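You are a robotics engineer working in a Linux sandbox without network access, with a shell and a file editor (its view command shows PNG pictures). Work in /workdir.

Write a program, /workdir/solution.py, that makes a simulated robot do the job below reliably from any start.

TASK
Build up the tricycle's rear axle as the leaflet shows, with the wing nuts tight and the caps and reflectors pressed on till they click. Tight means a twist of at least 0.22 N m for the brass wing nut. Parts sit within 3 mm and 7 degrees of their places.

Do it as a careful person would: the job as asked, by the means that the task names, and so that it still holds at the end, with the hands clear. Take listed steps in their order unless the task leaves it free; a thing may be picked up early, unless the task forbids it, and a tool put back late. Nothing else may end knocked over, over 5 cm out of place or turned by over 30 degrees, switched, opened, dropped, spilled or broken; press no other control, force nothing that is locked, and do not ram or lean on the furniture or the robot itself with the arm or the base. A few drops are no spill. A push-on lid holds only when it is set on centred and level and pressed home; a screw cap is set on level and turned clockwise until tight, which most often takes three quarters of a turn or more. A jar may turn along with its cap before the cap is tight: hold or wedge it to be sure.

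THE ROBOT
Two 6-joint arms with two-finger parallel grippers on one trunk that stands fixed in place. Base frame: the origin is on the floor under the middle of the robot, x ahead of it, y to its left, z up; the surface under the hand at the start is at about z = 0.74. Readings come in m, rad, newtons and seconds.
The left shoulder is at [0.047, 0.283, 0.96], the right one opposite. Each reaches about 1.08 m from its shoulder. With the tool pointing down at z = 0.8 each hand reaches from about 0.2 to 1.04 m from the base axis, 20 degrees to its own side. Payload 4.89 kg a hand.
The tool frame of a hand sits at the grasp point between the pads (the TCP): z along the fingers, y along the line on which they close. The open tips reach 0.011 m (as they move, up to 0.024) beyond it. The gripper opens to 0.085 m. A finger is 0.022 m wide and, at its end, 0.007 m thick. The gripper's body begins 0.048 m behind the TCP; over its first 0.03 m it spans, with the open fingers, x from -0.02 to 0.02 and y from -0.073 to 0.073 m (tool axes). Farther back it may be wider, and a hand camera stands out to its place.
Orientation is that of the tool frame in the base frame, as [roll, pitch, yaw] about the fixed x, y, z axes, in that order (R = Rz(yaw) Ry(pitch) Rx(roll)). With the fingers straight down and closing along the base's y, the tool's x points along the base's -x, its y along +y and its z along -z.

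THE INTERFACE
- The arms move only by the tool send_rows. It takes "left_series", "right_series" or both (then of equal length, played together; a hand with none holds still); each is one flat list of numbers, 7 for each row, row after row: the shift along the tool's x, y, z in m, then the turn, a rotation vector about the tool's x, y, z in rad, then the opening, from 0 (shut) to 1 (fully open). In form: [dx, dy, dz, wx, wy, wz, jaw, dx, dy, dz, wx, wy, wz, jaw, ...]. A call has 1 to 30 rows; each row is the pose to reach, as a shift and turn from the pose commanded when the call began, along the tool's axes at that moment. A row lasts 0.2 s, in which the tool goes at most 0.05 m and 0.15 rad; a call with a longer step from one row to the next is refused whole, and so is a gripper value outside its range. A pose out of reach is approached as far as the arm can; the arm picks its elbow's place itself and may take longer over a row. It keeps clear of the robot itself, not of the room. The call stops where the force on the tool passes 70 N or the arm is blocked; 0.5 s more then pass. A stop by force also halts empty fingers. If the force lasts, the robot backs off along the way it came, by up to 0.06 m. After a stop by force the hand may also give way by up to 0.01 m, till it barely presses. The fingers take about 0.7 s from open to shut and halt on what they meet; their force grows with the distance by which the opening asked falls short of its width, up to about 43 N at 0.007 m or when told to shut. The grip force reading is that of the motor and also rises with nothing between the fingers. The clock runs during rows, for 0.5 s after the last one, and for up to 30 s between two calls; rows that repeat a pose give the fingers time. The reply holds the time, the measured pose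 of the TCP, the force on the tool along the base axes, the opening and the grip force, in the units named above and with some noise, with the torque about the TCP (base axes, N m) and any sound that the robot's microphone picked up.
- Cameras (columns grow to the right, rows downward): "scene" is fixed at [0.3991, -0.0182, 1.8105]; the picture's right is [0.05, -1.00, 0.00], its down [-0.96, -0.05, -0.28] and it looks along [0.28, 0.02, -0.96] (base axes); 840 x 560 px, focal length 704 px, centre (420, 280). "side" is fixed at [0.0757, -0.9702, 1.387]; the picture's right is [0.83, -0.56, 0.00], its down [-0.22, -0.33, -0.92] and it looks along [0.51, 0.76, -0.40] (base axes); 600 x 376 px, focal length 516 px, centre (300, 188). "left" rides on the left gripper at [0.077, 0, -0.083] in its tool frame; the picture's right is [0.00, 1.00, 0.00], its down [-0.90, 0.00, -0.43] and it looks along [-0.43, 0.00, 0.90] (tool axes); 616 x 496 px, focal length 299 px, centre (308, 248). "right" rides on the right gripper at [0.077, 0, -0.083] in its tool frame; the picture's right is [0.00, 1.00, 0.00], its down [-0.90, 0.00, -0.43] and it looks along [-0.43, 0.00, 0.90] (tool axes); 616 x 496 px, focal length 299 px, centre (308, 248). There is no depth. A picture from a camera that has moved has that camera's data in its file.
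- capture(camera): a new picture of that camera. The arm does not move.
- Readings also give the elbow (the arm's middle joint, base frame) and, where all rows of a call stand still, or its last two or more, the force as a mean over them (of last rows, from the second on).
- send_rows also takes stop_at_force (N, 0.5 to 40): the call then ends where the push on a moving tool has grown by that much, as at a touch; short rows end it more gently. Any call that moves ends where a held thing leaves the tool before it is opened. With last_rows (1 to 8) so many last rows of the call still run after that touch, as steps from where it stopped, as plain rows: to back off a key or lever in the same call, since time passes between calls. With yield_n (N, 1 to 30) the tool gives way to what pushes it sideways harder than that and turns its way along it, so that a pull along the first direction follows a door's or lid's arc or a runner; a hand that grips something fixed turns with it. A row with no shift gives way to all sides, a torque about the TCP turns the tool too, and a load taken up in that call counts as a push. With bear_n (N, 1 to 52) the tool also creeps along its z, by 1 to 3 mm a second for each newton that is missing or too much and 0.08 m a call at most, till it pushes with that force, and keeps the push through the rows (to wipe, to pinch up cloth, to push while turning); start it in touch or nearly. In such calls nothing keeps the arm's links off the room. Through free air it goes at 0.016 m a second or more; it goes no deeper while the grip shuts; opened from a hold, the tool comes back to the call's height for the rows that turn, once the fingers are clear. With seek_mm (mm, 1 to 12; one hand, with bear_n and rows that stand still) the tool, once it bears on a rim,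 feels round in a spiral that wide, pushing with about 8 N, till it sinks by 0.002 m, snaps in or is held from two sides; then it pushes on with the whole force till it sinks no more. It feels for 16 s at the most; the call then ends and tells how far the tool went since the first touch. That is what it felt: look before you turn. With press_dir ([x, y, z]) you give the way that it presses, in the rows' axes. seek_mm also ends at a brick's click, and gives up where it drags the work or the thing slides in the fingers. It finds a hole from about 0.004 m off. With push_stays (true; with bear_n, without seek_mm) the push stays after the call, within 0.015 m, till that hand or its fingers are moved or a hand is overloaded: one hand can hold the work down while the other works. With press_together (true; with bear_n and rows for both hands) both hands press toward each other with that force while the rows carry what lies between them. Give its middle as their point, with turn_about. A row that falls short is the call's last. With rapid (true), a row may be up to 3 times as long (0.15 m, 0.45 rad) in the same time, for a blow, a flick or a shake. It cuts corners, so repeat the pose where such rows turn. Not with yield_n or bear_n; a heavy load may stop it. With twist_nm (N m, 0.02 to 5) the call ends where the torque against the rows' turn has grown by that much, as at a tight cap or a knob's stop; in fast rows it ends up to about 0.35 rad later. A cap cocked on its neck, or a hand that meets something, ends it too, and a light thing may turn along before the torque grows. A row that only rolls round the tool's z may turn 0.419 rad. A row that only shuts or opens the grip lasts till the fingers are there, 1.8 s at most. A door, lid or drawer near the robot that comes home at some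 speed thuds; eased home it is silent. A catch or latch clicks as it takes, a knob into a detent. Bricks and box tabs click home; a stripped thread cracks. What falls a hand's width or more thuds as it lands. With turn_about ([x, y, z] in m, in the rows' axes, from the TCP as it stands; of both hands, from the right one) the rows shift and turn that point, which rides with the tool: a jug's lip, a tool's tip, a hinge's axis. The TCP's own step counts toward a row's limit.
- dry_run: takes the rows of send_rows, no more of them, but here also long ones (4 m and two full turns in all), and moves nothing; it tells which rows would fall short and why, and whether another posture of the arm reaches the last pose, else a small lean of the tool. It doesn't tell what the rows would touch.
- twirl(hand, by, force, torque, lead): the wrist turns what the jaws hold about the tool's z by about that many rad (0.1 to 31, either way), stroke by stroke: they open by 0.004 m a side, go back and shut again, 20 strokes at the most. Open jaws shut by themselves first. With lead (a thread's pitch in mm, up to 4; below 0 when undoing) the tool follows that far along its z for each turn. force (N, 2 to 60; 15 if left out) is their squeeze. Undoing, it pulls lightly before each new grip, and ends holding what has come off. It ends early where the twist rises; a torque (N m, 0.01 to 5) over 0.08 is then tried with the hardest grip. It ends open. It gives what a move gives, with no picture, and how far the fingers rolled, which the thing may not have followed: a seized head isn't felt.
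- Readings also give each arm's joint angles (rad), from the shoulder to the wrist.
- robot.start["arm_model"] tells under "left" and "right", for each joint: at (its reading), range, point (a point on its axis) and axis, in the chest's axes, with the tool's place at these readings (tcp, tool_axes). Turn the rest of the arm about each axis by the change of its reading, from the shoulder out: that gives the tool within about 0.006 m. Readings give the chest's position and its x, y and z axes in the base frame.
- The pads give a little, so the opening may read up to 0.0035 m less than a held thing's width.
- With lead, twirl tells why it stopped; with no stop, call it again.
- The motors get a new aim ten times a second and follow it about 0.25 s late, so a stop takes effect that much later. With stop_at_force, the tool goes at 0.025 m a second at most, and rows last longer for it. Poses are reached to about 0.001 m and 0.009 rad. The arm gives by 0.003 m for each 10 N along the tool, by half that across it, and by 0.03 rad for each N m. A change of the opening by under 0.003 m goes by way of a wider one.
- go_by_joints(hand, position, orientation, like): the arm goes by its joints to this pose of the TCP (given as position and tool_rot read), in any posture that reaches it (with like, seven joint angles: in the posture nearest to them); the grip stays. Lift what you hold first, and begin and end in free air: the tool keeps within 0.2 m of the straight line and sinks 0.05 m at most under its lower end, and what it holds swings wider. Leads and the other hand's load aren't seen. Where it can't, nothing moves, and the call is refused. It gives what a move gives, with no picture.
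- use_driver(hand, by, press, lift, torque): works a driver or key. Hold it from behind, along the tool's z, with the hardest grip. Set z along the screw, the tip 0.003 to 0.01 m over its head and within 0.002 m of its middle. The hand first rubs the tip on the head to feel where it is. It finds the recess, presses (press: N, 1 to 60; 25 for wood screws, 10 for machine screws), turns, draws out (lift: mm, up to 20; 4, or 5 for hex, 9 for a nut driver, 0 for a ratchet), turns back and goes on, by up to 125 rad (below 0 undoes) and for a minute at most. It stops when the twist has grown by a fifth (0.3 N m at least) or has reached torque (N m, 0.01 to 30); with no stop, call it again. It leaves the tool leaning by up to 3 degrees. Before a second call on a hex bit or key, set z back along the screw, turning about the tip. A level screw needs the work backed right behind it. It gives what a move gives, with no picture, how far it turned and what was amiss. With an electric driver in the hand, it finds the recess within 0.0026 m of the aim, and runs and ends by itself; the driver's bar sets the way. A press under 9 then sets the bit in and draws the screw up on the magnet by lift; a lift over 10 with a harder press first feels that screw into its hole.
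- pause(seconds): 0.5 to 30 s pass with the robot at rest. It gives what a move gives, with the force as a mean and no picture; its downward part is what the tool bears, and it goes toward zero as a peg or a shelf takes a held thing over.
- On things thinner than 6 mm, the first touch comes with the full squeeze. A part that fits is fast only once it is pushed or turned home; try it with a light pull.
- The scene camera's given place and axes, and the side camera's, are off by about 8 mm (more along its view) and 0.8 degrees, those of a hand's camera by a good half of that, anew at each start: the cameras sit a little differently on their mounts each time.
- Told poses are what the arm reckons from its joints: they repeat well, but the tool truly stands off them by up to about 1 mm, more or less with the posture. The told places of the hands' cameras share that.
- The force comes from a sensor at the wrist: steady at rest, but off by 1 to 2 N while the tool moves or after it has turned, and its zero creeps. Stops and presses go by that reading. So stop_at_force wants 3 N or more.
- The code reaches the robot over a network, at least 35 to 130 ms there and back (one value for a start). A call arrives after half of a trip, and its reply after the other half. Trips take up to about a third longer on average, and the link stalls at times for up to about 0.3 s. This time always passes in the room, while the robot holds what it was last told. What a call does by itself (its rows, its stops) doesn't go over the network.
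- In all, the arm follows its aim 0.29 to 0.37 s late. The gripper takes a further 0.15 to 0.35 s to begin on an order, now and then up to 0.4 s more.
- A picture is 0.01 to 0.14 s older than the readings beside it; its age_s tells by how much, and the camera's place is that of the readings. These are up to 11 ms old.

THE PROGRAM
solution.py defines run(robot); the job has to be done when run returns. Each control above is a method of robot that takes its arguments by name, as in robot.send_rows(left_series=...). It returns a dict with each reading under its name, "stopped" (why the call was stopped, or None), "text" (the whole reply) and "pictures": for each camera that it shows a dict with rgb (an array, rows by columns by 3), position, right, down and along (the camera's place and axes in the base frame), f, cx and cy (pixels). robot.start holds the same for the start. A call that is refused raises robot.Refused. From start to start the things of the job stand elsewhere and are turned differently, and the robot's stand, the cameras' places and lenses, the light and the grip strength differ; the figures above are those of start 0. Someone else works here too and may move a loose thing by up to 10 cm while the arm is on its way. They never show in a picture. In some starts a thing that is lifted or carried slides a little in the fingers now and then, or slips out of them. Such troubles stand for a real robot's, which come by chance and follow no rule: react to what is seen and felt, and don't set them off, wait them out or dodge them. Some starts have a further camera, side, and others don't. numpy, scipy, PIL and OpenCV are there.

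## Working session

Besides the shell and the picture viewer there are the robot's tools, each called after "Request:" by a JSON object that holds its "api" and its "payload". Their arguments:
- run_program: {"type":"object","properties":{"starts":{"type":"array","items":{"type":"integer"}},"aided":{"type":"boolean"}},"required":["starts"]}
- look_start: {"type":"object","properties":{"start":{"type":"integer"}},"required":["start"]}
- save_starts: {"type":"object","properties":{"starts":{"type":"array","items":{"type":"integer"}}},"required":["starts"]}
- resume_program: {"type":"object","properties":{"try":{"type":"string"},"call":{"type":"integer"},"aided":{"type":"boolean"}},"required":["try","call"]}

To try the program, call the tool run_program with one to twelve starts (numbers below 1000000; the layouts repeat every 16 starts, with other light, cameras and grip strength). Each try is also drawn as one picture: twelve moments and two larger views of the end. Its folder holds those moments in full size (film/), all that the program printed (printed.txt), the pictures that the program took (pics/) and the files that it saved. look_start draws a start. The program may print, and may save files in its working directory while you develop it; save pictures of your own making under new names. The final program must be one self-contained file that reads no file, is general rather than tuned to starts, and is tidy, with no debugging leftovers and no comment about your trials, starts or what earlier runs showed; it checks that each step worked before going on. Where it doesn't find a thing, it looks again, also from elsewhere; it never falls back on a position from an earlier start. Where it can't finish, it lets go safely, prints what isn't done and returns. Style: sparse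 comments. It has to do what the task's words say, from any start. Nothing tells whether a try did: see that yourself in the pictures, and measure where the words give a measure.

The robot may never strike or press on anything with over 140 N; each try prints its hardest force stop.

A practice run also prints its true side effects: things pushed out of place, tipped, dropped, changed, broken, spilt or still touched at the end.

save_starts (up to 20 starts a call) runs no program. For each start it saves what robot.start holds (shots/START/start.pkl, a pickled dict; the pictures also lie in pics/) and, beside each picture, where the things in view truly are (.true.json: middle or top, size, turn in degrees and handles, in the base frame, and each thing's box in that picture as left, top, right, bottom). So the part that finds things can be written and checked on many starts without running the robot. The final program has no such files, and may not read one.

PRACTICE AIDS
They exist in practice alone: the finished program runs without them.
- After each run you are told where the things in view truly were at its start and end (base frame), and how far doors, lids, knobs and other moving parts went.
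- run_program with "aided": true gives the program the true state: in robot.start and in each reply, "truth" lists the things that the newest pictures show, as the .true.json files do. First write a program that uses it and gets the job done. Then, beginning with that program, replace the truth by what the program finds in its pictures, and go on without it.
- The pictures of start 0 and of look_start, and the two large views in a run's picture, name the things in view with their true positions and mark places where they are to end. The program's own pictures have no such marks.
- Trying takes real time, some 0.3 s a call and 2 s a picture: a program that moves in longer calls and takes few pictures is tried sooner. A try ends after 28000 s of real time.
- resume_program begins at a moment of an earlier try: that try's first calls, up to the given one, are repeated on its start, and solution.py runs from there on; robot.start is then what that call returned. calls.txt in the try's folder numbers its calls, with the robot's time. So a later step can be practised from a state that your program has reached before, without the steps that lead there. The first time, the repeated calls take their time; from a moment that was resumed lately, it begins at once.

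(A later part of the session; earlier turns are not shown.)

Request:
{"api": "run_program", "payload": {"starts": [96,97,99,100,101,102,104,106,107,110], "aided": true}}

```text
start 96: the program ran to its end; ended at 1148 s after 528 calls; force stops 0; side effects: none; picture: runs/018_start96/film.png
truly, at the start (base frame, m): axle spacer middle [0.643, 0.08, 0.757], turned 0.0 degrees; axle washer middle [0.643, 0.13, 0.763], turned 0.0 degrees; axle washer middle [0.643, 0.17, 0.763], turned 0.0 degrees; repainted wheel middle [0.85, 0.39, 0.82], turned 0.0 degrees; linch pin middle [0.7, -0.235, 0.772], turned -90.0 degrees; axle spacer middle [0.643, 0.0, 0.757], turned 0.0 degrees; axle washer middle [0.643, -0.05, 0.763], turned 0.0 degrees; axle washer middle [0.643, -0.09, 0.763], turned 0.0 degrees; repainted wheel middle [0.85, -0.31, 0.82], turned 0.0 degrees; linch pin middle [0.7, -0.335, 0.772], turned -90.0 degrees; rubber tread middle [0.66, 0.365, 0.764], turned -90.0 degrees; axle cap middle [0.643, 0.219, 0.762], turned 0.0 degrees; tail reflector middle [0.642, -0.23, 0.761], turned -90.0 degrees; brass wing nut middle [0.821, -0.148, 0.751], turned 147.0 degrees; axle cap middle [0.643, -0.14, 0.762], turned 0.0 degrees; tail reflector middle [0.642, -0.34, 0.761], turned -90.0 degrees
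truly, at the end (base frame, m): axle spacer middle [0.797, 0.137, 0.84], turned 0.0 degrees; axle washer middle [0.867, 0.136, 0.754], turned 0.0 degrees; axle washer middle [0.87, 0.169, 0.754], turned 0.0 degrees; repainted wheel middle [0.797, 0.169, 0.84], turned 0.0 degrees; linch pin middle [0.796, 0.197, 0.846], turned -90.0 degrees; axle spacer middle [0.797, -0.057, 0.84], turned 0.0 degrees; axle washer middle [0.797, -0.071, 0.84], turned -180.0 degrees; axle washer middle [0.863, -0.09, 0.754], turned 179.0 degrees; repainted wheel middle [0.797, -0.091, 0.84], turned -180.0 degrees; linch pin middle [0.796, -0.118, 0.846], turned -89.0 degrees; rubber tread middle [0.666, 0.365, 0.764], turned -103.0 degrees; axle cap middle [0.797, 0.213, 0.84], turned 180.0 degrees; tail reflector middle [0.642, -0.23, 0.761], turned -90.0 degrees; brass wing nut middle [0.813, -0.111, 0.748], turned 145.0 degrees; axle cap middle [0.869, -0.144, 0.753], turned 99.0 degrees; tail reflector middle [0.642, -0.34, 0.761], turned -90.0 degrees
right spacer: the part has slipped in the right hand
left spacer: the part has slipped in the left hand
left washer: the part has slipped in the left hand
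FAILED left washer the left washer lies where the fingers cannot get at it
right washer: the part has slipped in the right hand
right wheel: the part has slipped in the right hand
right wheel: the part has slipped in the right hand
left wheel: the part has slipped in the left hand
left wheel: it does not slide home
left wheel: it does not slide home
left washer: the part has slipped in the left hand
FAILED left washer the left washer lies where the fingers cannot get at it
right washer: the part has slipped in the right hand
FAILED right washer the right washer lies where the fingers cannot get at it
right linch pin: the part has slipped in the right hand
left cap: the part has slipped in the left hand
right cap: the part has slipped in the right hand
FAILED right cap the right cap lies where the fingers cannot get at it
The rear axle is built up.

start 97: the program ran to its end; ended at 1170 s after 567 calls; force stops 0; side effects: axle spacer on the floor; axle outer on the floor; picture: runs/018_start97/film.png
truly, at the start (base frame, m): axle spacer middle [0.643, 0.03, 0.757], turned 0.0 degrees; axle washer middle [0.643, 0.08, 0.763], turned 0.0 degrees; axle washer middle [0.643, 0.12, 0.763], turned 0.0 degrees; repainted wheel middle [0.85, 0.34, 0.82], turned 0.0 degrees; linch pin middle [0.7, -0.285, 0.772], turned -90.0 degrees; axle spacer middle [0.643, -0.05, 0.757], turned 0.0 degrees; axle washer middle [0.643, -0.1, 0.763], turned 0.0 degrees; axle washer middle [0.643, -0.14, 0.763], turned 0.0 degrees; repainted wheel middle [0.85, -0.36, 0.82], turned 0.0 degrees; linch pin middle [0.7, -0.385, 0.772], turned -90.0 degrees; rubber tread middle [0.66, 0.315, 0.764], turned -90.0 degrees; axle cap middle [0.643, 0.169, 0.762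], turned 0.0 degrees; tail reflector middle [0.642, -0.28, 0.761], turned -90.0 degrees; brass wing nut middle [0.819, -0.166, 0.751], turned -175.0 degrees; axle cap middle [0.643, -0.19, 0.762], turned 0.0 degrees; tail reflector middle [0.642, -0.39, 0.761], turned -90.0 degrees
truly, at the end (base frame, m): axle spacer middle [0.403, 0.031, 0.009], turned -1.0 degrees; axle washer middle [0.797, 0.097, 0.84], turned 180.0 degrees; axle washer middle [0.092, 0.117, 0.014], turned 180.0 degrees; repainted wheel middle [0.797, 0.118, 0.84], turned 0.0 degrees; linch pin middle [0.798, 0.148, 0.846], turned -90.0 degrees; axle spacer middle [0.797, -0.107, 0.84], turned 180.0 degrees; axle washer middle [0.814, -0.144, 0.741], turned -15.0 degrees; axle washer middle [0.797, -0.159, 0.84], turned 180.0 degrees; repainted wheel middle [0.797, -0.138, 0.84], turned 0.0 degrees; linch pin middle [0.733, -0.367, 0.749], turned -44.0 degrees; rubber tread middle [0.66, 0.315, 0.764], turned -90.0 degrees; axle cap middle [0.797, 0.163, 0.84], turned 180.0 degrees; tail reflector middle [0.642, -0.28, 0.761], turned -90.0 degrees; brass wing nut middle [0.82, -0.167, 0.751], turned -176.0 degrees; axle cap middle [0.797, -0.183, 0.84], turned 180.0 degrees; tail reflector middle [0.642, -0.39, 0.761], turned -90.0 degrees
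right spacer: the part has slipped in the right hand
left spacer: the part has slipped in the left hand
FAILED left spacer the left spacer lies where the fingers cannot get at it
left washer: the part has slipped in the left hand
right washer: the part has slipped in the right hand
right washer: the part has slipped in the right hand
FAILED right washer the right washer lies where the fingers cannot get at it
right wheel: the part has slipped in the right hand
right wheel: it does not slide home
left wheel: the part has slipped in the left hand
left washer: the part has slipped in the left hand
FAILED left washer the left washer is nowhere to be seen
right washer: the part has slipped in the right hand
right linch pin: the part has slipped in the right hand
FAILED right linch pin the right linch pin lies where the fingers cannot get at it
left cap: the part has slipped in the left hand
left cap: it is not where it was
right cap: the part has slipped in the right hand
right cap: it is not where it was
The rear axle is built up.

start 99: the program ran to its end; ended at 1220 s after 575 calls; force stops 0; side effects: rear wheel on the floor; picture: runs/018_start99/film.png
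truly, at the start (base frame, m): axle spacer middle [0.743, 0.18, 0.757], turned 0.0 degrees; axle washer middle [0.743, 0.23, 0.763], turned 0.0 degrees; axle washer middle [0.743, 0.27, 0.763], turned 0.0 degrees; repainted wheel middle [0.95, 0.49, 0.82], turned 0.0 degrees; linch pin middle [0.8, -0.135, 0.772], turned -90.0 degrees; axle spacer middle [0.743, 0.1, 0.757], turned 0.0 degrees; axle washer middle [0.743, 0.05, 0.763], turned 0.0 degrees; axle washer middle [0.743, 0.01, 0.763], turned 0.0 degrees; repainted wheel middle [0.95, -0.21, 0.82], turned 0.0 degrees; linch pin middle [0.8, -0.235, 0.772], turned -90.0 degrees; rubber tread middle [0.76, 0.465, 0.764], turned -90.0 degrees; axle cap middle [0.743, 0.319, 0.762], turned 0.0 degrees; tail reflector middle [0.742, -0.13, 0.761], turned -90.0 degrees; brass wing nut middle [0.819, -0.005, 0.751], turned -106.0 degrees; axle cap middle [0.743, -0.04, 0.762], turned 0.0 degrees; tail reflector middle [0.742, -0.24, 0.761], turned -90.0 degrees
truly, at the end (base frame, m): 
right spacer: the part has slipped in the right hand
left spacer: the part has slipped in the left hand
left washer: the part has slipped in the left hand
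right washer: the part has slipped in the right hand
FAILED right washer the right washer lies where the fingers cannot get at it
right wheel: the part has slipped in the right hand
right wheel: it does not slide home
right wheel: it does not slide home
left wheel: the part has slipped in the left hand
FAILED left wheel the left wheel is nowhere to be seen
left washer: the part has slipped in the left hand
FAILED left washer the left washer lies where the fingers cannot get at it
right washer: the part has slipped in the right hand
FAILED right washer the right washer lies where the fingers cannot get at it
right linch pin: the part has slipped in the right hand
FAILED right linch pin the right linch pin lies where the fingers cannot get at it
left cap: the part has slipped in the left hand
FAILED left cap the left cap lies where the fingers cannot get at it
right cap: the part has slipped in the right hand
right cap: it is not where it was
The rear axle is built up.

start 100: the program ran to its end; ended at 528 s after 227 calls; force stops 1, the hardest at 70 N; side effects: none; picture: runs/018_start100/film.png
truly, at the start (base frame, m): axle spacer middle [0.693, 0.18, 0.757], turned 0.0 degrees; axle washer middle [0.693, 0.23, 0.763], turned 0.0 degrees; axle washer middle [0.693, 0.27, 0.763], turned 0.0 degrees; repainted wheel middle [0.9, 0.49, 0.82], turned 0.0 degrees; linch pin middle [0.75, -0.135, 0.772], turned -90.0 degrees; axle spacer middle [0.693, 0.1, 0.757], turned 0.0 degrees; axle washer middle [0.693, 0.05, 0.763], turned 0.0 degrees; axle washer middle [0.693, 0.01, 0.763], turned 0.0 degrees; repainted wheel middle [0.9, -0.21, 0.82], turned 0.0 degrees; linch pin middle [0.75, -0.235, 0.772], turned -90.0 degrees; rubber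 tread middle [0.71, 0.465, 0.764], turned -90.0 degrees; axle cap middle [0.693, 0.319, 0.762], turned 0.0 degrees; tail reflector middle [0.692, -0.13, 0.761], turned -90.0 degrees; brass wing nut middle [0.636, -0.164, 0.747], turned 103.0 degrees; axle cap middle [0.693, -0.04, 0.762], turned 0.0 degrees; tail reflector middle [0.692, -0.24, 0.761], turned -90.0 degrees
truly, at the end (base frame, m): axle spacer middle [0.693, 0.18, 0.757], turned 0.0 degrees; axle washer middle [0.693, 0.23, 0.763], turned 0.0 degrees; axle washer middle [0.693, 0.27, 0.763], turned 0.0 degrees; repainted wheel middle [0.9, 0.49, 0.82], turned 0.0 degrees; linch pin middle [0.75, -0.135, 0.772], turned -90.0 degrees; axle spacer middle [0.839, -0.053, 0.749], turned -178.0 degrees; axle washer middle [0.693, 0.05, 0.763], turned 0.0 degrees; axle washer middle [0.693, 0.01, 0.763], turned 0.0 degrees; repainted wheel middle [0.9, -0.21, 0.82], turned 0.0 degrees; linch pin middle [0.75, -0.235, 0.772], turned -90.0 degrees; rubber tread middle [0.761, 0.439, 0.75], turned -94.0 degrees; axle cap middle [0.693, 0.319, 0.762], turned 0.0 degrees; tail reflector middle [0.692, -0.13, 0.761], turned -90.0 degrees; brass wing nut middle [0.847, 0.082, 0.875], turned -97.0 degrees; axle cap middle [0.693, -0.04, 0.762], turned 0.0 degrees; tail reflector middle [0.692, -0.24, 0.761], turned -90.0 degrees
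left wing nut: the right hand was stopped: stopped in row 1 (right hand): the force on the tool passed its limit at 70 N (the readings are from after the stop); the commanded pose is now the measured one
right spacer: the part has slipped in the left hand
right spacer: the part has slipped in the right hand
right spacer: it does not slide home
FAILED right spacer the right spacer lies where the fingers cannot get at it
left tread: the part has slipped in the left hand
FAILED left tread the left tread lies where the fingers cannot get at it
FAILED left wing nut the left wing nut lies where the fingers cannot get at it
The rear axle is built up.

start 101: the program ran to its end; ended at 818 s after 391 calls; force stops 0; side effects: none; picture: runs/018_start101/film.png
truly, at the start (base frame, m): axle spacer middle [0.643, 0.13, 0.757], turned 0.0 degrees; axle washer middle [0.643, 0.18, 0.763], turned 0.0 degrees; axle washer middle [0.643, 0.22, 0.763], turned 0.0 degrees; repainted wheel middle [0.85, 0.44, 0.82], turned 0.0 degrees; linch pin middle [0.7, -0.185, 0.772], turned -90.0 degrees; axle spacer middle [0.643, 0.05, 0.757], turned 0.0 degrees; axle washer middle [0.643, 0.0, 0.763], turned 0.0 degrees; axle washer middle [0.643, -0.04, 0.763], turned 0.0 degrees; repainted wheel middle [0.85, -0.26, 0.82], turned 0.0 degrees; linch pin middle [0.7, -0.285, 0.772], turned -90.0 degrees; rubber tread middle [0.66, 0.415, 0.764], turned -90.0 degrees; axle cap middle [0.643, 0.27, 0.762], turned 0.0 degrees; tail reflector middle [0.642, -0.18, 0.761], turned -90.0 degrees; brass wing nut middle [0.854, -0.119, 0.751], turned -112.0 degrees; axle cap middle [0.643, -0.09, 0.762], turned 0.0 degrees; tail reflector middle [0.642, -0.29,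 0.761], turned -90.0 degrees
truly, at the end (base frame, m): axle spacer middle [0.797, 0.187, 0.84], turned 0.0 degrees; axle washer middle [0.797, 0.2, 0.84], turned 0.0 degrees; axle washer middle [0.761, 0.226, 0.754], turned 0.0 degrees; repainted wheel middle [0.797, 0.221, 0.84], turned 0.0 degrees; linch pin middle [0.798, 0.248, 0.846], turned -90.0 degrees; axle spacer middle [0.797, -0.007, 0.84], turned 0.0 degrees; axle washer middle [0.808, -0.001, 0.754], turned 0.0 degrees; axle washer middle [0.797, -0.058, 0.84], turned 0.0 degrees; repainted wheel middle [0.797, -0.038, 0.839], turned 0.0 degrees; linch pin middle [0.699, -0.251, 0.753], turned -95.0 degrees; rubber tread middle [0.66, 0.415, 0.764], turned -90.0 degrees; axle cap middle [0.797, 0.263, 0.84], turned -180.0 degrees; tail reflector middle [0.642, -0.18, 0.761], turned -90.0 degrees; brass wing nut middle [0.836, -0.162, 0.751], turned -112.0 degrees; axle cap middle [0.72, -0.057, 0.749], turned 139.0 degrees; tail reflector middle [0.642, -0.29, 0.761], turned -90.0 degrees
right spacer: the part has slipped in the right hand
left spacer: the part has slipped in the left hand
left washer: the part has slipped in the left hand
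right washer: the part has slipped in the right hand
FAILED right washer the right washer lies where the fingers cannot get at it
right wheel: the part has slipped in the right hand
left wheel: the part has slipped in the left hand
left washer: the part has slipped in the left hand
FAILED left washer the left washer lies where the fingers cannot get at it
right washer: the part has slipped in the right hand
right linch pin: the part has slipped in the right hand
FAILED right linch pin the right linch pin lies where the fingers cannot get at it
left cap: the part has slipped in the left hand
right cap: the part has slipped in the right hand
FAILED right cap the right cap lies where the fingers cannot get at it
The rear axle is built up.

start 102: the program did not end by itself; ended at 341 s after 154 calls; force stops 0; side effects: none; picture: runs/018_start102/film.png
truly, at the start (base frame, m): axle spacer middle [0.643, 0.08, 0.757], turned 0.0 degrees; axle washer middle [0.643, 0.13, 0.763], turned 0.0 degrees; axle washer middle [0.643, 0.17, 0.763], turned 0.0 degrees; repainted wheel middle [0.85, 0.39, 0.82], turned 0.0 degrees; linch pin middle [0.7, -0.235, 0.772], turned -90.0 degrees; axle spacer middle [0.643, 0.0, 0.757], turned 0.0 degrees; axle washer middle [0.643, -0.05, 0.763], turned 0.0 degrees; axle washer middle [0.643, -0.09, 0.763], turned 0.0 degrees; repainted wheel middle [0.85, -0.31, 0.82], turned 0.0 degrees; linch pin middle [0.7, -0.335, 0.772], turned -90.0 degrees; rubber tread middle [0.66, 0.365, 0.764], turned -90.0 degrees; axle cap middle [0.643, 0.22, 0.762], turned 0.0 degrees; tail reflector middle [0.642, -0.23, 0.761], turned -90.0 degrees; brass wing nut middle [0.703, -0.173, 0.747], turned 175.0 degrees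; axle cap middle [0.643, -0.14, 0.762], turned 0.0 degrees; tail reflector middle [0.642, -0.34, 0.761], turned -90.0 degrees
truly, at the end (base frame, m): axle spacer middle [0.643, 0.08, 0.757], turned 0.0 degrees; axle washer middle [0.643, 0.13, 0.763], turned 0.0 degrees; axle washer middle [0.643, 0.17, 0.763], turned 0.0 degrees; repainted wheel middle [0.85, 0.39, 0.82], turned 0.0 degrees; linch pin middle [0.7, -0.235, 0.772], turned -90.0 degrees; axle spacer middle [0.72, 0.055, 0.748], turned -141.0 degrees; axle washer middle [0.643, -0.05, 0.763], turned 0.0 degrees; axle washer middle [0.643, -0.09, 0.763], turned 0.0 degrees; repainted wheel middle [0.85, -0.31, 0.82], turned 0.0 degrees; linch pin middle [0.7, -0.335, 0.772], turned -90.0 degrees; rubber tread middle [0.679, 0.339, 0.764], turned -101.0 degrees; axle cap middle [0.643, 0.22, 0.762], turned 0.0 degrees; tail reflector middle [0.642, -0.23, 0.761], turned -90.0 degrees; brass wing nut middle [0.771, 0.292, 0.747], turned 130.0 degrees; axle cap middle [0.643, -0.14, 0.762], turned 0.0 degrees; tail reflector middle [0.642, -0.34, 0.761], turned -90.0 degrees
right spacer: the part has slipped in the right hand
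FAILED right spacer the right spacer lies where the fingers cannot get at it
left tread: the part has slipped in the left hand

start 104: the program ran to its end; ended at 837 s after 362 calls; force stops 0; side effects: none; picture: runs/018_start104/film.png
truly, at the start (base frame, m): axle spacer middle [0.643, 0.08, 0.757], turned 0.0 degrees; axle washer middle [0.643, 0.13, 0.763], turned 0.0 degrees; axle washer middle [0.643, 0.17, 0.763], turned 0.0 degrees; repainted wheel middle [0.85, 0.39, 0.82], turned 0.0 degrees; linch pin middle [0.7, -0.235, 0.772], turned -90.0 degrees; axle spacer middle [0.643, 0.0, 0.757], turned 0.0 degrees; axle washer middle [0.643, -0.05, 0.763], turned 0.0 degrees; axle washer middle [0.643, -0.09, 0.763], turned 0.0 degrees; repainted wheel middle [0.85, -0.31, 0.82], turned 0.0 degrees; linch pin middle [0.7, -0.335, 0.772], turned -90.0 degrees; rubber tread middle [0.66, 0.365, 0.764], turned -90.0 degrees; axle cap middle [0.643, 0.219, 0.762], turned 0.0 degrees; tail reflector middle [0.642, -0.23, 0.761], turned -90.0 degrees; brass wing nut middle [0.73, -0.388, 0.748], turned 27.0 degrees; axle cap middle [0.643, -0.14, 0.762], turned 0.0 degrees; tail reflector middle [0.642, -0.34, 0.761], turned -90.0 degrees
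truly, at the end (base frame, m): axle spacer middle [0.643, 0.08, 0.757], turned 0.0 degrees; axle washer middle [0.643, 0.13, 0.763], turned 0.0 degrees; axle washer middle [0.643, 0.17, 0.763], turned 0.0 degrees; repainted wheel middle [0.85, 0.39, 0.82], turned 0.0 degrees; linch pin middle [0.7, -0.235, 0.772], turned -90.0 degrees; axle spacer middle [0.797, -0.057, 0.84], turned 0.0 degrees; axle washer middle [0.643, -0.05, 0.763], turned 0.0 degrees; axle washer middle [0.643, -0.09, 0.763], turned 0.0 degrees; repainted wheel middle [0.85, -0.31, 0.82], turned 0.0 degrees; linch pin middle [0.7, -0.335, 0.772], turned -90.0 degrees; rubber tread middle [0.676, 0.341, 0.764], turned -90.0 degrees; axle cap middle [0.643, 0.219, 0.762], turned 0.0 degrees; tail reflector middle [0.642, -0.23, 0.761], turned -90.0 degrees; brass wing nut middle [0.797, -0.018, 0.875], turned -66.0 degrees; axle cap middle [0.643, -0.14, 0.762], turned 0.0 degrees; tail reflector middle [0.642, -0.34, 0.761], turned -90.0 degrees
left wing nut: the part has slipped in the right hand
left wing nut: it is not where it was
right spacer: the part has slipped in the right hand
right spacer: the part has slipped in the right hand
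left tread: the part has slipped in the left hand
FAILED left tread the left tread is nowhere to be seen
right wing nut: the fingers have missed it
The rear axle is built up.

start 106: the program ran to its end; ended at 1048 s after 459 calls; force stops 0; side effects: none; picture: runs/018_start106/film.png
truly, at the start (base frame, m): axle spacer middle [0.643, 0.08, 0.757], turned 0.0 degrees; axle washer middle [0.643, 0.13, 0.763], turned 0.0 degrees; axle washer middle [0.643, 0.17, 0.763], turned 0.0 degrees; repainted wheel middle [0.85, 0.39, 0.82], turned 0.0 degrees; linch pin middle [0.7, -0.235, 0.772], turned -90.0 degrees; axle spacer middle [0.643, 0.0, 0.757], turned 0.0 degrees; axle washer middle [0.643, -0.05, 0.763], turned 0.0 degrees; axle washer middle [0.643, -0.09, 0.763], turned 0.0 degrees; repainted wheel middle [0.85, -0.31, 0.82], turned 0.0 degrees; linch pin middle [0.7, -0.335, 0.772], turned -90.0 degrees; rubber tread middle [0.66, 0.365, 0.764], turned -90.0 degrees; axle cap middle [0.643, 0.22, 0.762], turned 0.0 degrees; tail reflector middle [0.642, -0.23, 0.761], turned -90.0 degrees; brass wing nut middle [0.954, -0.24, 0.751], turned -1.0 degrees; axle cap middle [0.643, -0.14, 0.762], turned 0.0 degrees; tail reflector middle [0.642, -0.34, 0.761], turned -90.0 degrees
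truly, at the end (base frame, m): axle spacer middle [0.643, 0.08, 0.757], turned 0.0 degrees; axle washer middle [0.643, 0.13, 0.763], turned 0.0 degrees; axle washer middle [0.643, 0.17, 0.763], turned 0.0 degrees; repainted wheel middle [0.85, 0.39, 0.82], turned 0.0 degrees; linch pin middle [0.7, -0.235, 0.772], turned -90.0 degrees; axle spacer middle [0.797, -0.057, 0.84], turned -180.0 degrees; axle washer middle [0.643, -0.05, 0.763], turned 0.0 degrees; axle washer middle [0.643, -0.09, 0.763], turned 0.0 degrees; repainted wheel middle [0.85, -0.31, 0.82], turned 0.0 degrees; linch pin middle [0.7, -0.335, 0.772], turned -90.0 degrees; rubber tread middle [0.664, 0.333, 0.764], turned -90.0 degrees; axle cap middle [0.643, 0.22, 0.762], turned 0.0 degrees; tail reflector middle [0.642, -0.23, 0.761], turned -90.0 degrees; brass wing nut middle [0.797, 0.098, 0.875], turned 114.0 degrees; axle cap middle [0.643, -0.14, 0.762], turned 0.0 degrees; tail reflector middle [0.642, -0.34, 0.761], turned -90.0 degrees
right spacer: the part has slipped in the right hand
right spacer: the part has slipped in the right hand
right spacer: the part has slipped in the right hand
right spacer: the part has slipped in the right hand
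right spacer: a finger has met something
right spacer: the fingers have missed it
left tread: the part has slipped in the left hand
FAILED left tread the left tread is nowhere to be seen
left wing nut: the part has slipped in the right hand
right wing nut: the fingers have missed it
right wing nut: the fingers have missed it
right wing nut: a finger has met something
The rear axle is built up.

start 107: the program ran to its end; ended at 1161 s after 561 calls; force stops 0; side effects: rear wheel on the floor; picture: runs/018_start107/film.png
truly, at the start (base frame, m): axle spacer middle [0.643, 0.13, 0.757], turned 0.0 degrees; axle washer middle [0.643, 0.18, 0.763], turned 0.0 degrees; axle washer middle [0.643, 0.22, 0.763], turned 0.0 degrees; repainted wheel middle [0.85, 0.44, 0.82], turned 0.0 degrees; linch pin middle [0.7, -0.185, 0.772], turned -90.0 degrees; axle spacer middle [0.643, 0.05, 0.757], turned 0.0 degrees; axle washer middle [0.643, 0.0, 0.763], turned 0.0 degrees; axle washer middle [0.643, -0.04, 0.763], turned 0.0 degrees; repainted wheel middle [0.85, -0.26, 0.82], turned 0.0 degrees; linch pin middle [0.7, -0.285, 0.772], turned -90.0 degrees; rubber tread middle [0.66, 0.415, 0.764], turned -90.0 degrees; axle cap middle [0.643, 0.269, 0.762], turned 0.0 degrees; tail reflector middle [0.642, -0.18, 0.761], turned -90.0 degrees; brass wing nut middle [0.818, -0.335, 0.751], turned -60.0 degrees; axle cap middle [0.643, -0.09, 0.762], turned 0.0 degrees; tail reflector middle [0.642, -0.29, 0.761], turned -90.0 degrees
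truly, at the end (base frame, m): axle spacer middle [0.797, 0.187, 0.84], turned 0.0 degrees; axle washer middle [0.871, 0.189, 0.754], turned -180.0 degrees; axle washer middle [0.868, 0.222, 0.754], turned 0.0 degrees; repainted wheel middle [0.919, 0.925, 0.019], turned -6.0 degrees; linch pin middle [0.798, 0.248, 0.846], turned -105.0 degrees; axle spacer middle [0.797, -0.007, 0.84], turned 180.0 degrees; axle washer middle [0.797, -0.021, 0.84], turned 0.0 degrees; axle washer middle [0.797, -0.061, 0.84], turned -179.0 degrees; repainted wheel middle [0.797, -0.041, 0.84], turned 0.0 degrees; linch pin middle [0.796, -0.068, 0.846], turned -78.0 degrees; rubber tread middle [0.66, 0.415, 0.764], turned -90.0 degrees; axle cap middle [0.797, 0.263, 0.84], turned 0.0 degrees; tail reflector middle [0.642, -0.18, 0.761], turned -90.0 degrees; brass wing nut middle [0.818, -0.335, 0.751], turned -60.0 degrees; axle cap middle [0.797, -0.083, 0.84], turned 180.0 degrees; tail reflector middle [0.642, -0.29, 0.761], turned -90.0 degrees
right spacer: the part has slipped in the right hand
right spacer: the part has slipped in the right hand
right spacer: the part has slipped in the right hand
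left spacer: the part has slipped in the left hand
left washer: the part has slipped in the left hand
FAILED left washer the left washer lies where the fingers cannot get at it
right washer: the part has slipped in the right hand
right wheel: the part has slipped in the right hand
left wheel: the part has slipped in the left hand
FAILED left wheel the left wheel is nowhere to be seen
left washer: the part has slipped in the left hand
FAILED left washer the left washer lies where the fingers cannot get at it
right washer: the part has slipped in the right hand
right linch pin: the part has slipped in the right hand
left cap: the part has slipped in the left hand
right cap: the part has slipped in the right hand
The rear axle is built up.

start 110: the program did not end by itself; ended at 418 s after 206 calls; force stops 0; side effects: axle inner on the floor; picture: runs/018_start110/film.png
truly, at the start (base frame, m): axle spacer middle [0.693, 0.13, 0.757], turned 0.0 degrees; axle washer middle [0.693, 0.18, 0.763], turned 0.0 degrees; axle washer middle [0.693, 0.22, 0.763], turned 0.0 degrees; repainted wheel middle [0.9, 0.44, 0.82], turned 0.0 degrees; linch pin middle [0.75, -0.185, 0.772], turned -90.0 degrees; axle spacer middle [0.693, 0.05, 0.757], turned 0.0 degrees; axle washer middle [0.693, 0.0, 0.763], turned 0.0 degrees; axle washer middle [0.693, -0.04, 0.763], turned 0.0 degrees; repainted wheel middle [0.9, -0.26, 0.82], turned 0.0 degrees; linch pin middle [0.75, -0.285, 0.772], turned -90.0 degrees; rubber tread middle [0.71, 0.415, 0.764], turned -90.0 degrees; axle cap middle [0.693, 0.27, 0.762], turned 0.0 degrees; tail reflector middle [0.692, -0.18, 0.761], turned -90.0 degrees; brass wing nut middle [0.787, -0.107, 0.751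], turned -7.0 degrees; axle cap middle [0.693, -0.09, 0.762], turned 0.0 degrees; tail reflector middle [0.692, -0.29, 0.761], turned -90.0 degrees
truly, at the end (base frame, m): axle spacer middle [0.847, 0.187, 0.84], turned 0.0 degrees; axle washer middle [0.044, 0.179, 0.014], turned 180.0 degrees; axle washer middle [0.693, 0.22, 0.763], turned 0.0 degrees; repainted wheel middle [0.9, 0.44, 0.82], turned 0.0 degrees; linch pin middle [0.75, -0.185, 0.772], turned -90.0 degrees; axle spacer middle [0.847, -0.007, 0.84], turned 0.0 degrees; axle washer middle [0.693, 0.0, 0.763], turned 0.0 degrees; axle washer middle [0.693, -0.04, 0.763], turned 0.0 degrees; repainted wheel middle [0.9, -0.26, 0.82], turned 0.0 degrees; linch pin middle [0.75, -0.285, 0.772], turned -90.0 degrees; rubber tread middle [0.71, 0.415, 0.764], turned -90.0 degrees; axle cap middle [0.693, 0.27, 0.762], turned 0.0 degrees; tail reflector middle [0.692, -0.18, 0.761], turned -90.0 degrees; brass wing nut middle [0.787, -0.107, 0.751], turned -7.0 degrees; axle cap middle [0.693, -0.09, 0.762], turned 0.0 degrees; tail reflector middle [0.692, -0.29, 0.761], turned -90.0 degrees
right spacer: the part has slipped in the right hand
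left spacer: the part has slipped in the left hand
left washer: the part has slipped in the left hand
```

```bash
cd /workdir && ls && wc -l src/*.py && ls runs | tail -15
```

```text
dev
pics
runs
shots
solution.py
src
src_v1
start0
v
  213 src/10_model.py
  117 src/20_parts.py
  155 src/30_vision.py
  100 src/40_fit.py
   57 src/42_edges.py
   73 src/44_find.py
  246 src/50_hand.py
  127 src/60_plan.py
  116 src/70_search.py
  270 src/80_job.py
 1474 total
017_start86
017_start88
017_start89
017_start90
017_start92
018_start100
018_start101
018_start102
018_start104
018_start106
018_start107
018_start110
018_start96
018_start97
018_start99
```

```bash
cd /workdir && cat src/10_model.py src/20_parts.py
```

```text
"""Builds up the tricycle's rear axle in the order of the leaflet.

All planning is in the bench frame: its origin is on the bench top under the middle of the
axle stand, x points away from the robot and y runs along the axle. Each hand finds that
frame, and its own camera's seat, from the screws that hold the fixtures down.
"""
import functools
import itertools
import re
from collections import namedtuple

import cv2
import numpy as np
from scipy import ndimage
from scipy.optimize import least_squares
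from scipy.spatial.transform import Rotation

X, Y, Z = np.eye(3)
DOWN = np.diag([-1.0, 1.0, -1.0])
OPEN = 0.085
norm = np.linalg.norm


class GiveUp(Exception):
    """The job cannot go on."""


class Retry(Exception):
    """This attempt at a part has failed; the part has to be found again."""


class Moved(Retry):
    """The part has moved, through no fault of the grip that was chosen."""


def mm(*values):
    return np.array(values, float) / 1000


def unit(v):
    return v / max(norm(v), 1e-12)


def cross(a, b):
    return np.array([a[1] * b[2] - a[2] * b[1], a[2] * b[0] - a[0] * b[2], a[0] * b[1] - a[1] * b[0]])


def exp(w):
    return cv2.Rodrigues(np.asarray(w, float))[0]


def log(R):
    return Rotation.from_matrix(R).as_rotvec()


def turn(axis, degrees):
    return exp(axis * np.radians(degrees))


def angle(a, b):
    return np.degrees(np.arccos(np.clip(unit(a) @ unit(b), -1, 1)))


def swing(a, b):
    """Rotation vector of the least turn from direction a to direction b."""
    axis = cross(a, b)
    if norm(axis) < 1e-9:
        axis = cross(a, X if abs(a[0]) < 0.9 else Y)
    return unit(axis) * np.radians(angle(a, b))


def tool(yaw, tilt):
    """Fingers down and turned by yaw, then tipped away from the camera's side by tilt."""
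    return turn(Z, yaw) @ turn(Y, -tilt) @ DOWN


class Pose(namedtuple('Pose', 'p R')):
    def __matmul__(self, other):
        return Pose(self.p + self.R @ other.p, self.R @ other.R)

    def __invert__(self):
        return Pose(-self.R.T @ self.p, self.R.T)

    def __call__(self, points):
        return points @ self.R.T + self.p

    @property
    def z(self):
        return self.R[:, 2]

    def shifted(self, shift):
        return Pose(self.p + shift, self.R)

    def spun(self, degrees):
        return Pose(self.p, self.R @ turn(Z, degrees))


def facing(p, z):
    """The pose with this z axis and a level y axis."""
    y = unit(cross(Z, z) if abs(z[2]) < 0.999 else cross(z, X))
    return Pose(p, np.c_[cross(y, z), y, z])


def lattice(*axes):
    return np.array(list(itertools.product(*axes)), float)


def box(x, y, z):
    return mm(sorted(x), sorted(y), sorted(z)).T


def pair(x, y, z):
    return [box(x, y, z), box(x, (-y[0], -y[1]), z)]


# ---------------------------------------------------------------- the work station

BENCH = box((-224, 290), (-1500, 428), (-45, 0))
SCREWS = np.vstack([
    lattice((-176, -84), (-403, -247), (9,)),
    lattice((-176, -138), (-203, 203), (9,)),
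    lattice((-3, 103), (-379, -321, 321, 379), (9,)),
    lattice((-175, -105), (247, 403), (9,)),
    lattice((-58, 58), (-73, 73), (12,))]) / 1000
WOODEN = [
    BENCH,
    box((-183, -131), (-210, 210), (0, 8)),
    box((-183, -77), (-410, -240), (0, 8)),
    box((-182, -98), (240, 410), (0, 8)),
    box((-160, -120), (285, 365), (8, 21)),
    box((-109, -91), (-284, -266), (8, 30)),
    box((-109, -91), (-384, -366), (8, 30)),
    box((-167, -149), (-276, -264), (8, 13)),
    box((-167, -149), (-386, -374), (8, 13)),
    *pair((-168, -146), (32, 48), (8, 12)),
    *pair((-166, -148), (84, 96), (8, 13)),
    *pair((-166, -148), (124, 136), (8, 13)),
    *pair((-170, -144), (172, 188), (8, 12)),
    *pair((-10, 110), (315, 385), (0, 8)),
    *pair((12, 88), (329, 371), (8, 32)),
    *pair((2, 98), (339, 361), (8, 20)),
    box((-65, 65), (-80, 80), (0, 11)),
    box((-35, 35), (-55, 55), (11, 90)),
    box((88, 290), (-215, 215), (0, 82))]
DECK = box((-53, 47), (-85, 85), (88, 118))
GREY = [
    # the pegs, studs and axle of the tricycle
    *pair((-65, -53), (42, 54), (96, 108)),
    *pair((-7, 1), (54, 62), (118, 132)),
    box((-8, 2), (-175, 175), (95, 105)),
    # the wall and the leaflet
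    box((290, 400), (-1500, 1000), (-45, 1000)),
    *[box((94 + 11 * k, 290), (-213, 213), (80 + 20 * k, 100 + 20 * k)) for k in range(14)],
    # the seat post, saddle and leaflet of the next job
    box((-139, -104), (-638, -480), (0, 5)),
    box((-104, 80), (-575, -545), (0, 5)),
    box((-59, -34), (-573, -548), (0, 85)),
    box((-142, 100), (-1000, -668), (0, 60)),
    *[box((80 + 33 * k, 290), (-1100, -620), (60 * k, 60 + 60 * k)) for k in range(5)]]
FIXTURES = WOODEN + [DECK] + GREY
OFF_BENCH = [box((-400, -224), (-700, 600), (0, 0)), box((-400, 290), (428, 600), (0, 0))]
GREY_BODIES = [lattice(*[np.linspace(low, high, int((high - low) / 0.06) + 2) for low, high in b.T])
               for b in GREY + OFF_BENCH + [screw + box((-4, 4), (-4, 4), (0, 0)) for screw in SCREWS]]


def distance(points, boxes):
    """Signed distance from each point to the nearest box."""
    points, boxes = np.atleast_2d(points).astype(np.float32), np.asarray(boxes, np.float32)
    near = ((boxes[:, 0] < points.max(0) + 0.09) & (boxes[:, 1] > points.min(0) - 0.09)).all(1)
    if not near.any():
        return np.full(len(points), 0.09)
    d = [np.maximum(boxes[near, 0, i] - points[:, i, None], points[:, i, None] - boxes[near, 1, i])
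         for i in range(3)]
    outside = np.sqrt(sum(np.maximum(e, 0) ** 2 for e in d))
    return (outside + np.minimum(np.maximum(np.maximum(d[0], d[1]), d[2]), 0)).min(1)


def hidden(eye, points, boxes):
    """Whether a box stands between the eye and each point."""
    rays, boxes = np.float32(points - eye + 1e-9), np.float32(np.reshape(boxes, (-1, 2, 3)) - eye)
    enter, leave = 0, 1
    for i in range(3):
        a, b = boxes[:, 0, i, None] / rays[:, i], boxes[:, 1, i, None] / rays[:, i]
        enter, leave = np.maximum(enter, np.minimum(a, b)), np.minimum(leave, np.maximum(a, b))
    return (enter < leave).any(0)


# ---------------------------------------------------------------- the gripper's shape

def tip_reach(gap):
    """How far the fingertips stand out beyond the TCP at this opening."""
    return np.sqrt(0.05715 ** 2 - (gap / 2 - 0.0047) ** 2) - 0.0328


def rings(profile, n=24):
    """Points of a body turned about z, from (radius, z) in mm."""
    t = np.linspace(0, 2 * np.pi, n, endpoint=False)
    return np.vstack([np.c_[r * np.cos(t), r * np.sin(t), np.full(n, z)] for r, z in profile]) / 1000


PAD = lattice((-11, -5.5, 0, 5.5, 11), (0, 7), (0, -5, -10, -16)) / 1000
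KNUCKLE = np.vstack([lattice((-11, 0, 11), (0, 12), (-22, -30, -38)),
                     lattice((-14, 0, 14), (0, 15, 30), (-42, -55))]) / 1000
BODY = np.vstack([lattice((-20, 0, 20), (-70, -55, -40, -20, 0, 20, 40, 55, 70), (-62, -80)) / 1000,
                  lattice((-19, 0, 19), (-50, -25, 0, 25, 50), (-48,)) / 1000,
                  lattice((-56, -35), (-18, 0, 18), (-84, -105, -126)) / 1000,
                  lattice((62, 80, 98), (-16, 0, 16), (-81, -98, -115)) / 1000,
                  rings([(40, z) for z in (-100, -125, -150, -175, -200)], 12)])


def fingers(points, gap):
    one = points + [0, gap / 2, tip_reach(gap)]
    return np.vstack([one, one * [1, -1, 1]])


# ---------------------------------------------------------------- the parts
# A part's z is its axis and points the way it would come off the tricycle.

Grip = namedtuple('Grip', 'R places costs width')


def round_grips(width, low, high, best, spins=(0,), slants=range(-180, 180, 15), aside=0, floor=-99):
    """Tool poses that pinch the stretch low..high of the axis, with the fingers slanted to it.

    The pads touch this far aside of the axis along x, and the fingertips stay above the floor.
    """
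    width, lines = width / 1000, lattice((-aside, aside), (0,), np.linspace(low, high, 9)) / 1000
    tip, grips = tip_reach(width), []
    middles = lattice((-10, -8, -4, 0, 4, 8, 10), (0,), (2, -0.3, -2.5, -3.5, -4.5, -8)) / 1000 + tip * Z
    for spin, slant in itertools.product(spins, slants):
        R = turn(Z, spin) @ tool(0, slant)
        places = lines.mean(0) - middles @ R.T
        on_pad = (lines - places[:, None]) @ R
        inside = np.minimum(0.011 - abs(on_pad[..., 0]), tip - on_pad[..., 2])
        hold = np.sqrt(np.clip((inside - min(0.001, (high - low) / 8000)) / 0.003, 0, 1)).reshape(-1, 2, 9).mean(2).min(1)
        costs = 5 * (1 - hold) + 30 * abs(middles[:, 0]) + (spin % 90 > 0)
        if best is not None:
            costs += min(abs(slant - best), 15 + abs(slant + best)) / 40
        fine = (hold > min(0.4, (high - low) / 20)) & (places[:, 2] + (fingers(PAD, width) @ R[2]).min() > floor / 1000)
        if fine.any():
            grips.append(Grip(R, places[fine], costs[fine], width))
    return grips


def flat_grips(width, *depths):
    """Tool poses that pinch the end faces, with the fingertips this far short of the axis."""
    middles = np.outer(mm(*depths) + tip_reach(width / 1000), Z)
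    return [Grip(R, -middles @ R.T, 0.3 * np.arange(len(depths)), width / 1000)
            for R in (turn(X, 90), turn(X, 90) @ turn(Z, 180))]


def wing(side):
    outline = ((7.5, 3), (19, 7.2), (20.4, 9.4), (20.4, 19.3), (18.8, 21.9), (15.5, 22.4), (12.3, 20.8), (6.5, 10.7))
    return np.array([(side * r, y, z) for r, z in outline for y in (-2, 2)]) / 1000


class Shape:
    """pieces: convex point sets; rims: (radius, z) of the circles on its end faces, in mm;
    spins: the turns about z that leave it the same; bore: radius of the hole through it."""

    def __init__(self, name, colour, pieces, rims, grips, spins=range(0, 360, 15), reversible=False, bore=0, cells=None):
        self.name, self.colour, self.pieces, self.grips = name, colour, pieces, grips
        self.spins, self.reversible, self.cells = spins, reversible, cells or pieces
        self.rims = [rings([rim]) for rim in rims]
        self.bore = [rings([rim]) for rim in rims if rim[0] == bore]
        self.points = np.vstack(pieces)
        self.middle = (self.points.min(0) + self.points.max(0)) / 2
        self.radius = norm(self.points - self.middle, axis=1).max()

    def boxes(self, pose):
        return [np.array([cell.min(0), cell.max(0)]) for cell in map(pose, self.cells)]


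TYRE = rings([(56, -11), (64, -11), (69, -8), (71.5, -3), (71.5, 3), (69, 8), (64, 11), (56, 11)], 48)
HUB = rings([(12, -19), (12, 19)])
SPACER = Shape('spacer', 'black', [rings([(8.5, -12), (8.5, 12)])], lattice((5.7, 8.5), (-12, 12)),
               round_grips(17, -12, 12, -90) + flat_grips(24, -7, -3, 0), reversible=True)
WASHER = Shape('washer', 'brass', [rings([(14, -1.25), (14, 1.25)])], lattice((5.85,), (-1.25, 1.25)),
               round_grips(28, -1.2, 1.2, -75) + flat_grips(2.5, -3, 3, 7), reversible=True, bore=5.85)
WHEEL = Shape('wheel', 'wheel', [TYRE, HUB], [*lattice((5.7, 12), (-19, 19)), (56, -11), (56, 11)],
              flat_grips(22, 51) + round_grips(24, 10, 19, 0, slants=range(-45, 46, 15), floor=6), reversible=True,
              cells=[HUB, rings([(52, -4), (52, 4)])]
              + [TYRE.reshape(-1, 48, 3)[:, [k - 4, k - 2, k]].reshape(-1, 3) for k in range(0, 48, 4)])
PIN = Shape('linch pin', 'steel',
            [rings([(3.3, 10.5), (4.5, 14.5), (4.5, 19.5), (3.6, 20.5)]), rings([(4.5, -1.5), (4.5, 7), (3.3, 10.5)]),
             rings([(0.8, -20.5), (2, -17), (2, -1.5)])], [], round_grips(9, -1, 20, 15))
CAP = Shape('cap', 'cream', [rings([(13, -9.5), (13, 4.5), (11.5, 7.5), (7, 9.5)])], [(5.7, -9.5), (13, -9.5)],
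            round_grips(26, -9, 6, -75) + flat_grips(19, -8, -4))
TREAD = Shape('tread', 'black', [lattice((-78, 78), (-28, 28), (-3, 3)) / 1000], [],
              round_grips(56, -3, 3, 0, (0, 180), range(-45, 46, 15)), (0, 180),
              cells=[lattice((x, x + 26), (-28, 0, 28), (-3, 3)) / 1000 for x in range(-78, 78, 26)])
REFLECTOR = Shape('reflector', 'orange', [rings([(12.5, -5.5), (12.5, 4.5), (11, 5.5)])],
                  [(3.2, -5.5), (12.5, -5.5), (12.3, 4.7)], round_grips(25, -5, 4, -60) + flat_grips(11, -4, 3))
NUT = Shape('wing nut', 'brass', [rings([(8.5, 0), (7.2, 10.7)]), wing(1), wing(-1)],
            [(4, 0), (8.5, 0), (4, 10.7), (7.2, 10.7)],
            round_grips(17, 0, 10.5, None, (-20, 0, 20), np.arange(-60, 61, 7.5))
            + round_grips(40.8, 9.5, 19.5, None, (72, 90, 108), np.arange(-180, 180, 7.5), aside=15), (0, 180), bore=4)


class Part:
    """A part, the place it is kept in, its place on the tricycle, and how far it slides on to get there."""

    def __init__(self, shape, side, store, home, run):
        self.shape, self.side, self.store, self.home, self.run = shape, side, store, home, run / 1000
        self.name = f"{'left' if side > 0 else 'right'} {shape.name}"
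        self.pose, self.done, self.doubted, self.failures = store, False, False, []

    def sits(self, pose):
        """Whether it is far enough on in this pose to stay there by itself."""
        offset, length = (~self.home)(pose.p), np.ptp(self.shape.points[:, 2])
        reach = self.run + 0.001 if self.shape is NUT else max(0.004, self.run - 0.75 * length - 0.003)
        return norm(offset[:2]) < 0.006 and -0.008 < offset[2] < reach


def leaflet():
    def on_axle(shape, s, store, y, run):
        return Part(shape, s, facing(mm(*store) * [1, s, 1], s * Y), facing(mm(-3, s * y, 100), s * Y), run)

    steps = [
        lambda s: on_axle(SPACER, s, (-157, 40, 17.2), 97, 90),
        lambda s: on_axle(WASHER, s, (-157, 90, 22.5), 110.5, 66),
        lambda s: on_axle(WHEEL, s, (50, 350, 80), 131, 63),
        lambda s: on_axle(WASHER, s, (-157, 130, 22.5), 151.3, 25),
        lambda s: Part(PIN, s, facing(mm(-100, 50 * s - 325, 32), Z), facing(mm(-3, s * 158, 106.5), Z), 19),
        lambda s: on_axle(CAP, s, (-157, 179.5, 21.5), 173, 11.5),
        lambda s: Part(TREAD, s, facing(mm(-140, 325, 24), Z).spun(90), facing(mm(-3, 0, 121), Z).spun(90), 13.4),
        lambda s: Part(NUT, s, None, facing(mm(-3, s * 58, 124), Z), 7.4),
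        lambda s: Part(REFLECTOR, s, facing(mm(-158, 55 * s - 325, 21), -X), facing(mm(-65, s * 48, 102), -X), 5.5)]
    parts = [step(s) for k, step in enumerate(steps) for s in ((1, -1) if k % 2 else (-1, 1))]
    return [part for part in parts if part.shape is not TREAD or part.side > 0]
```

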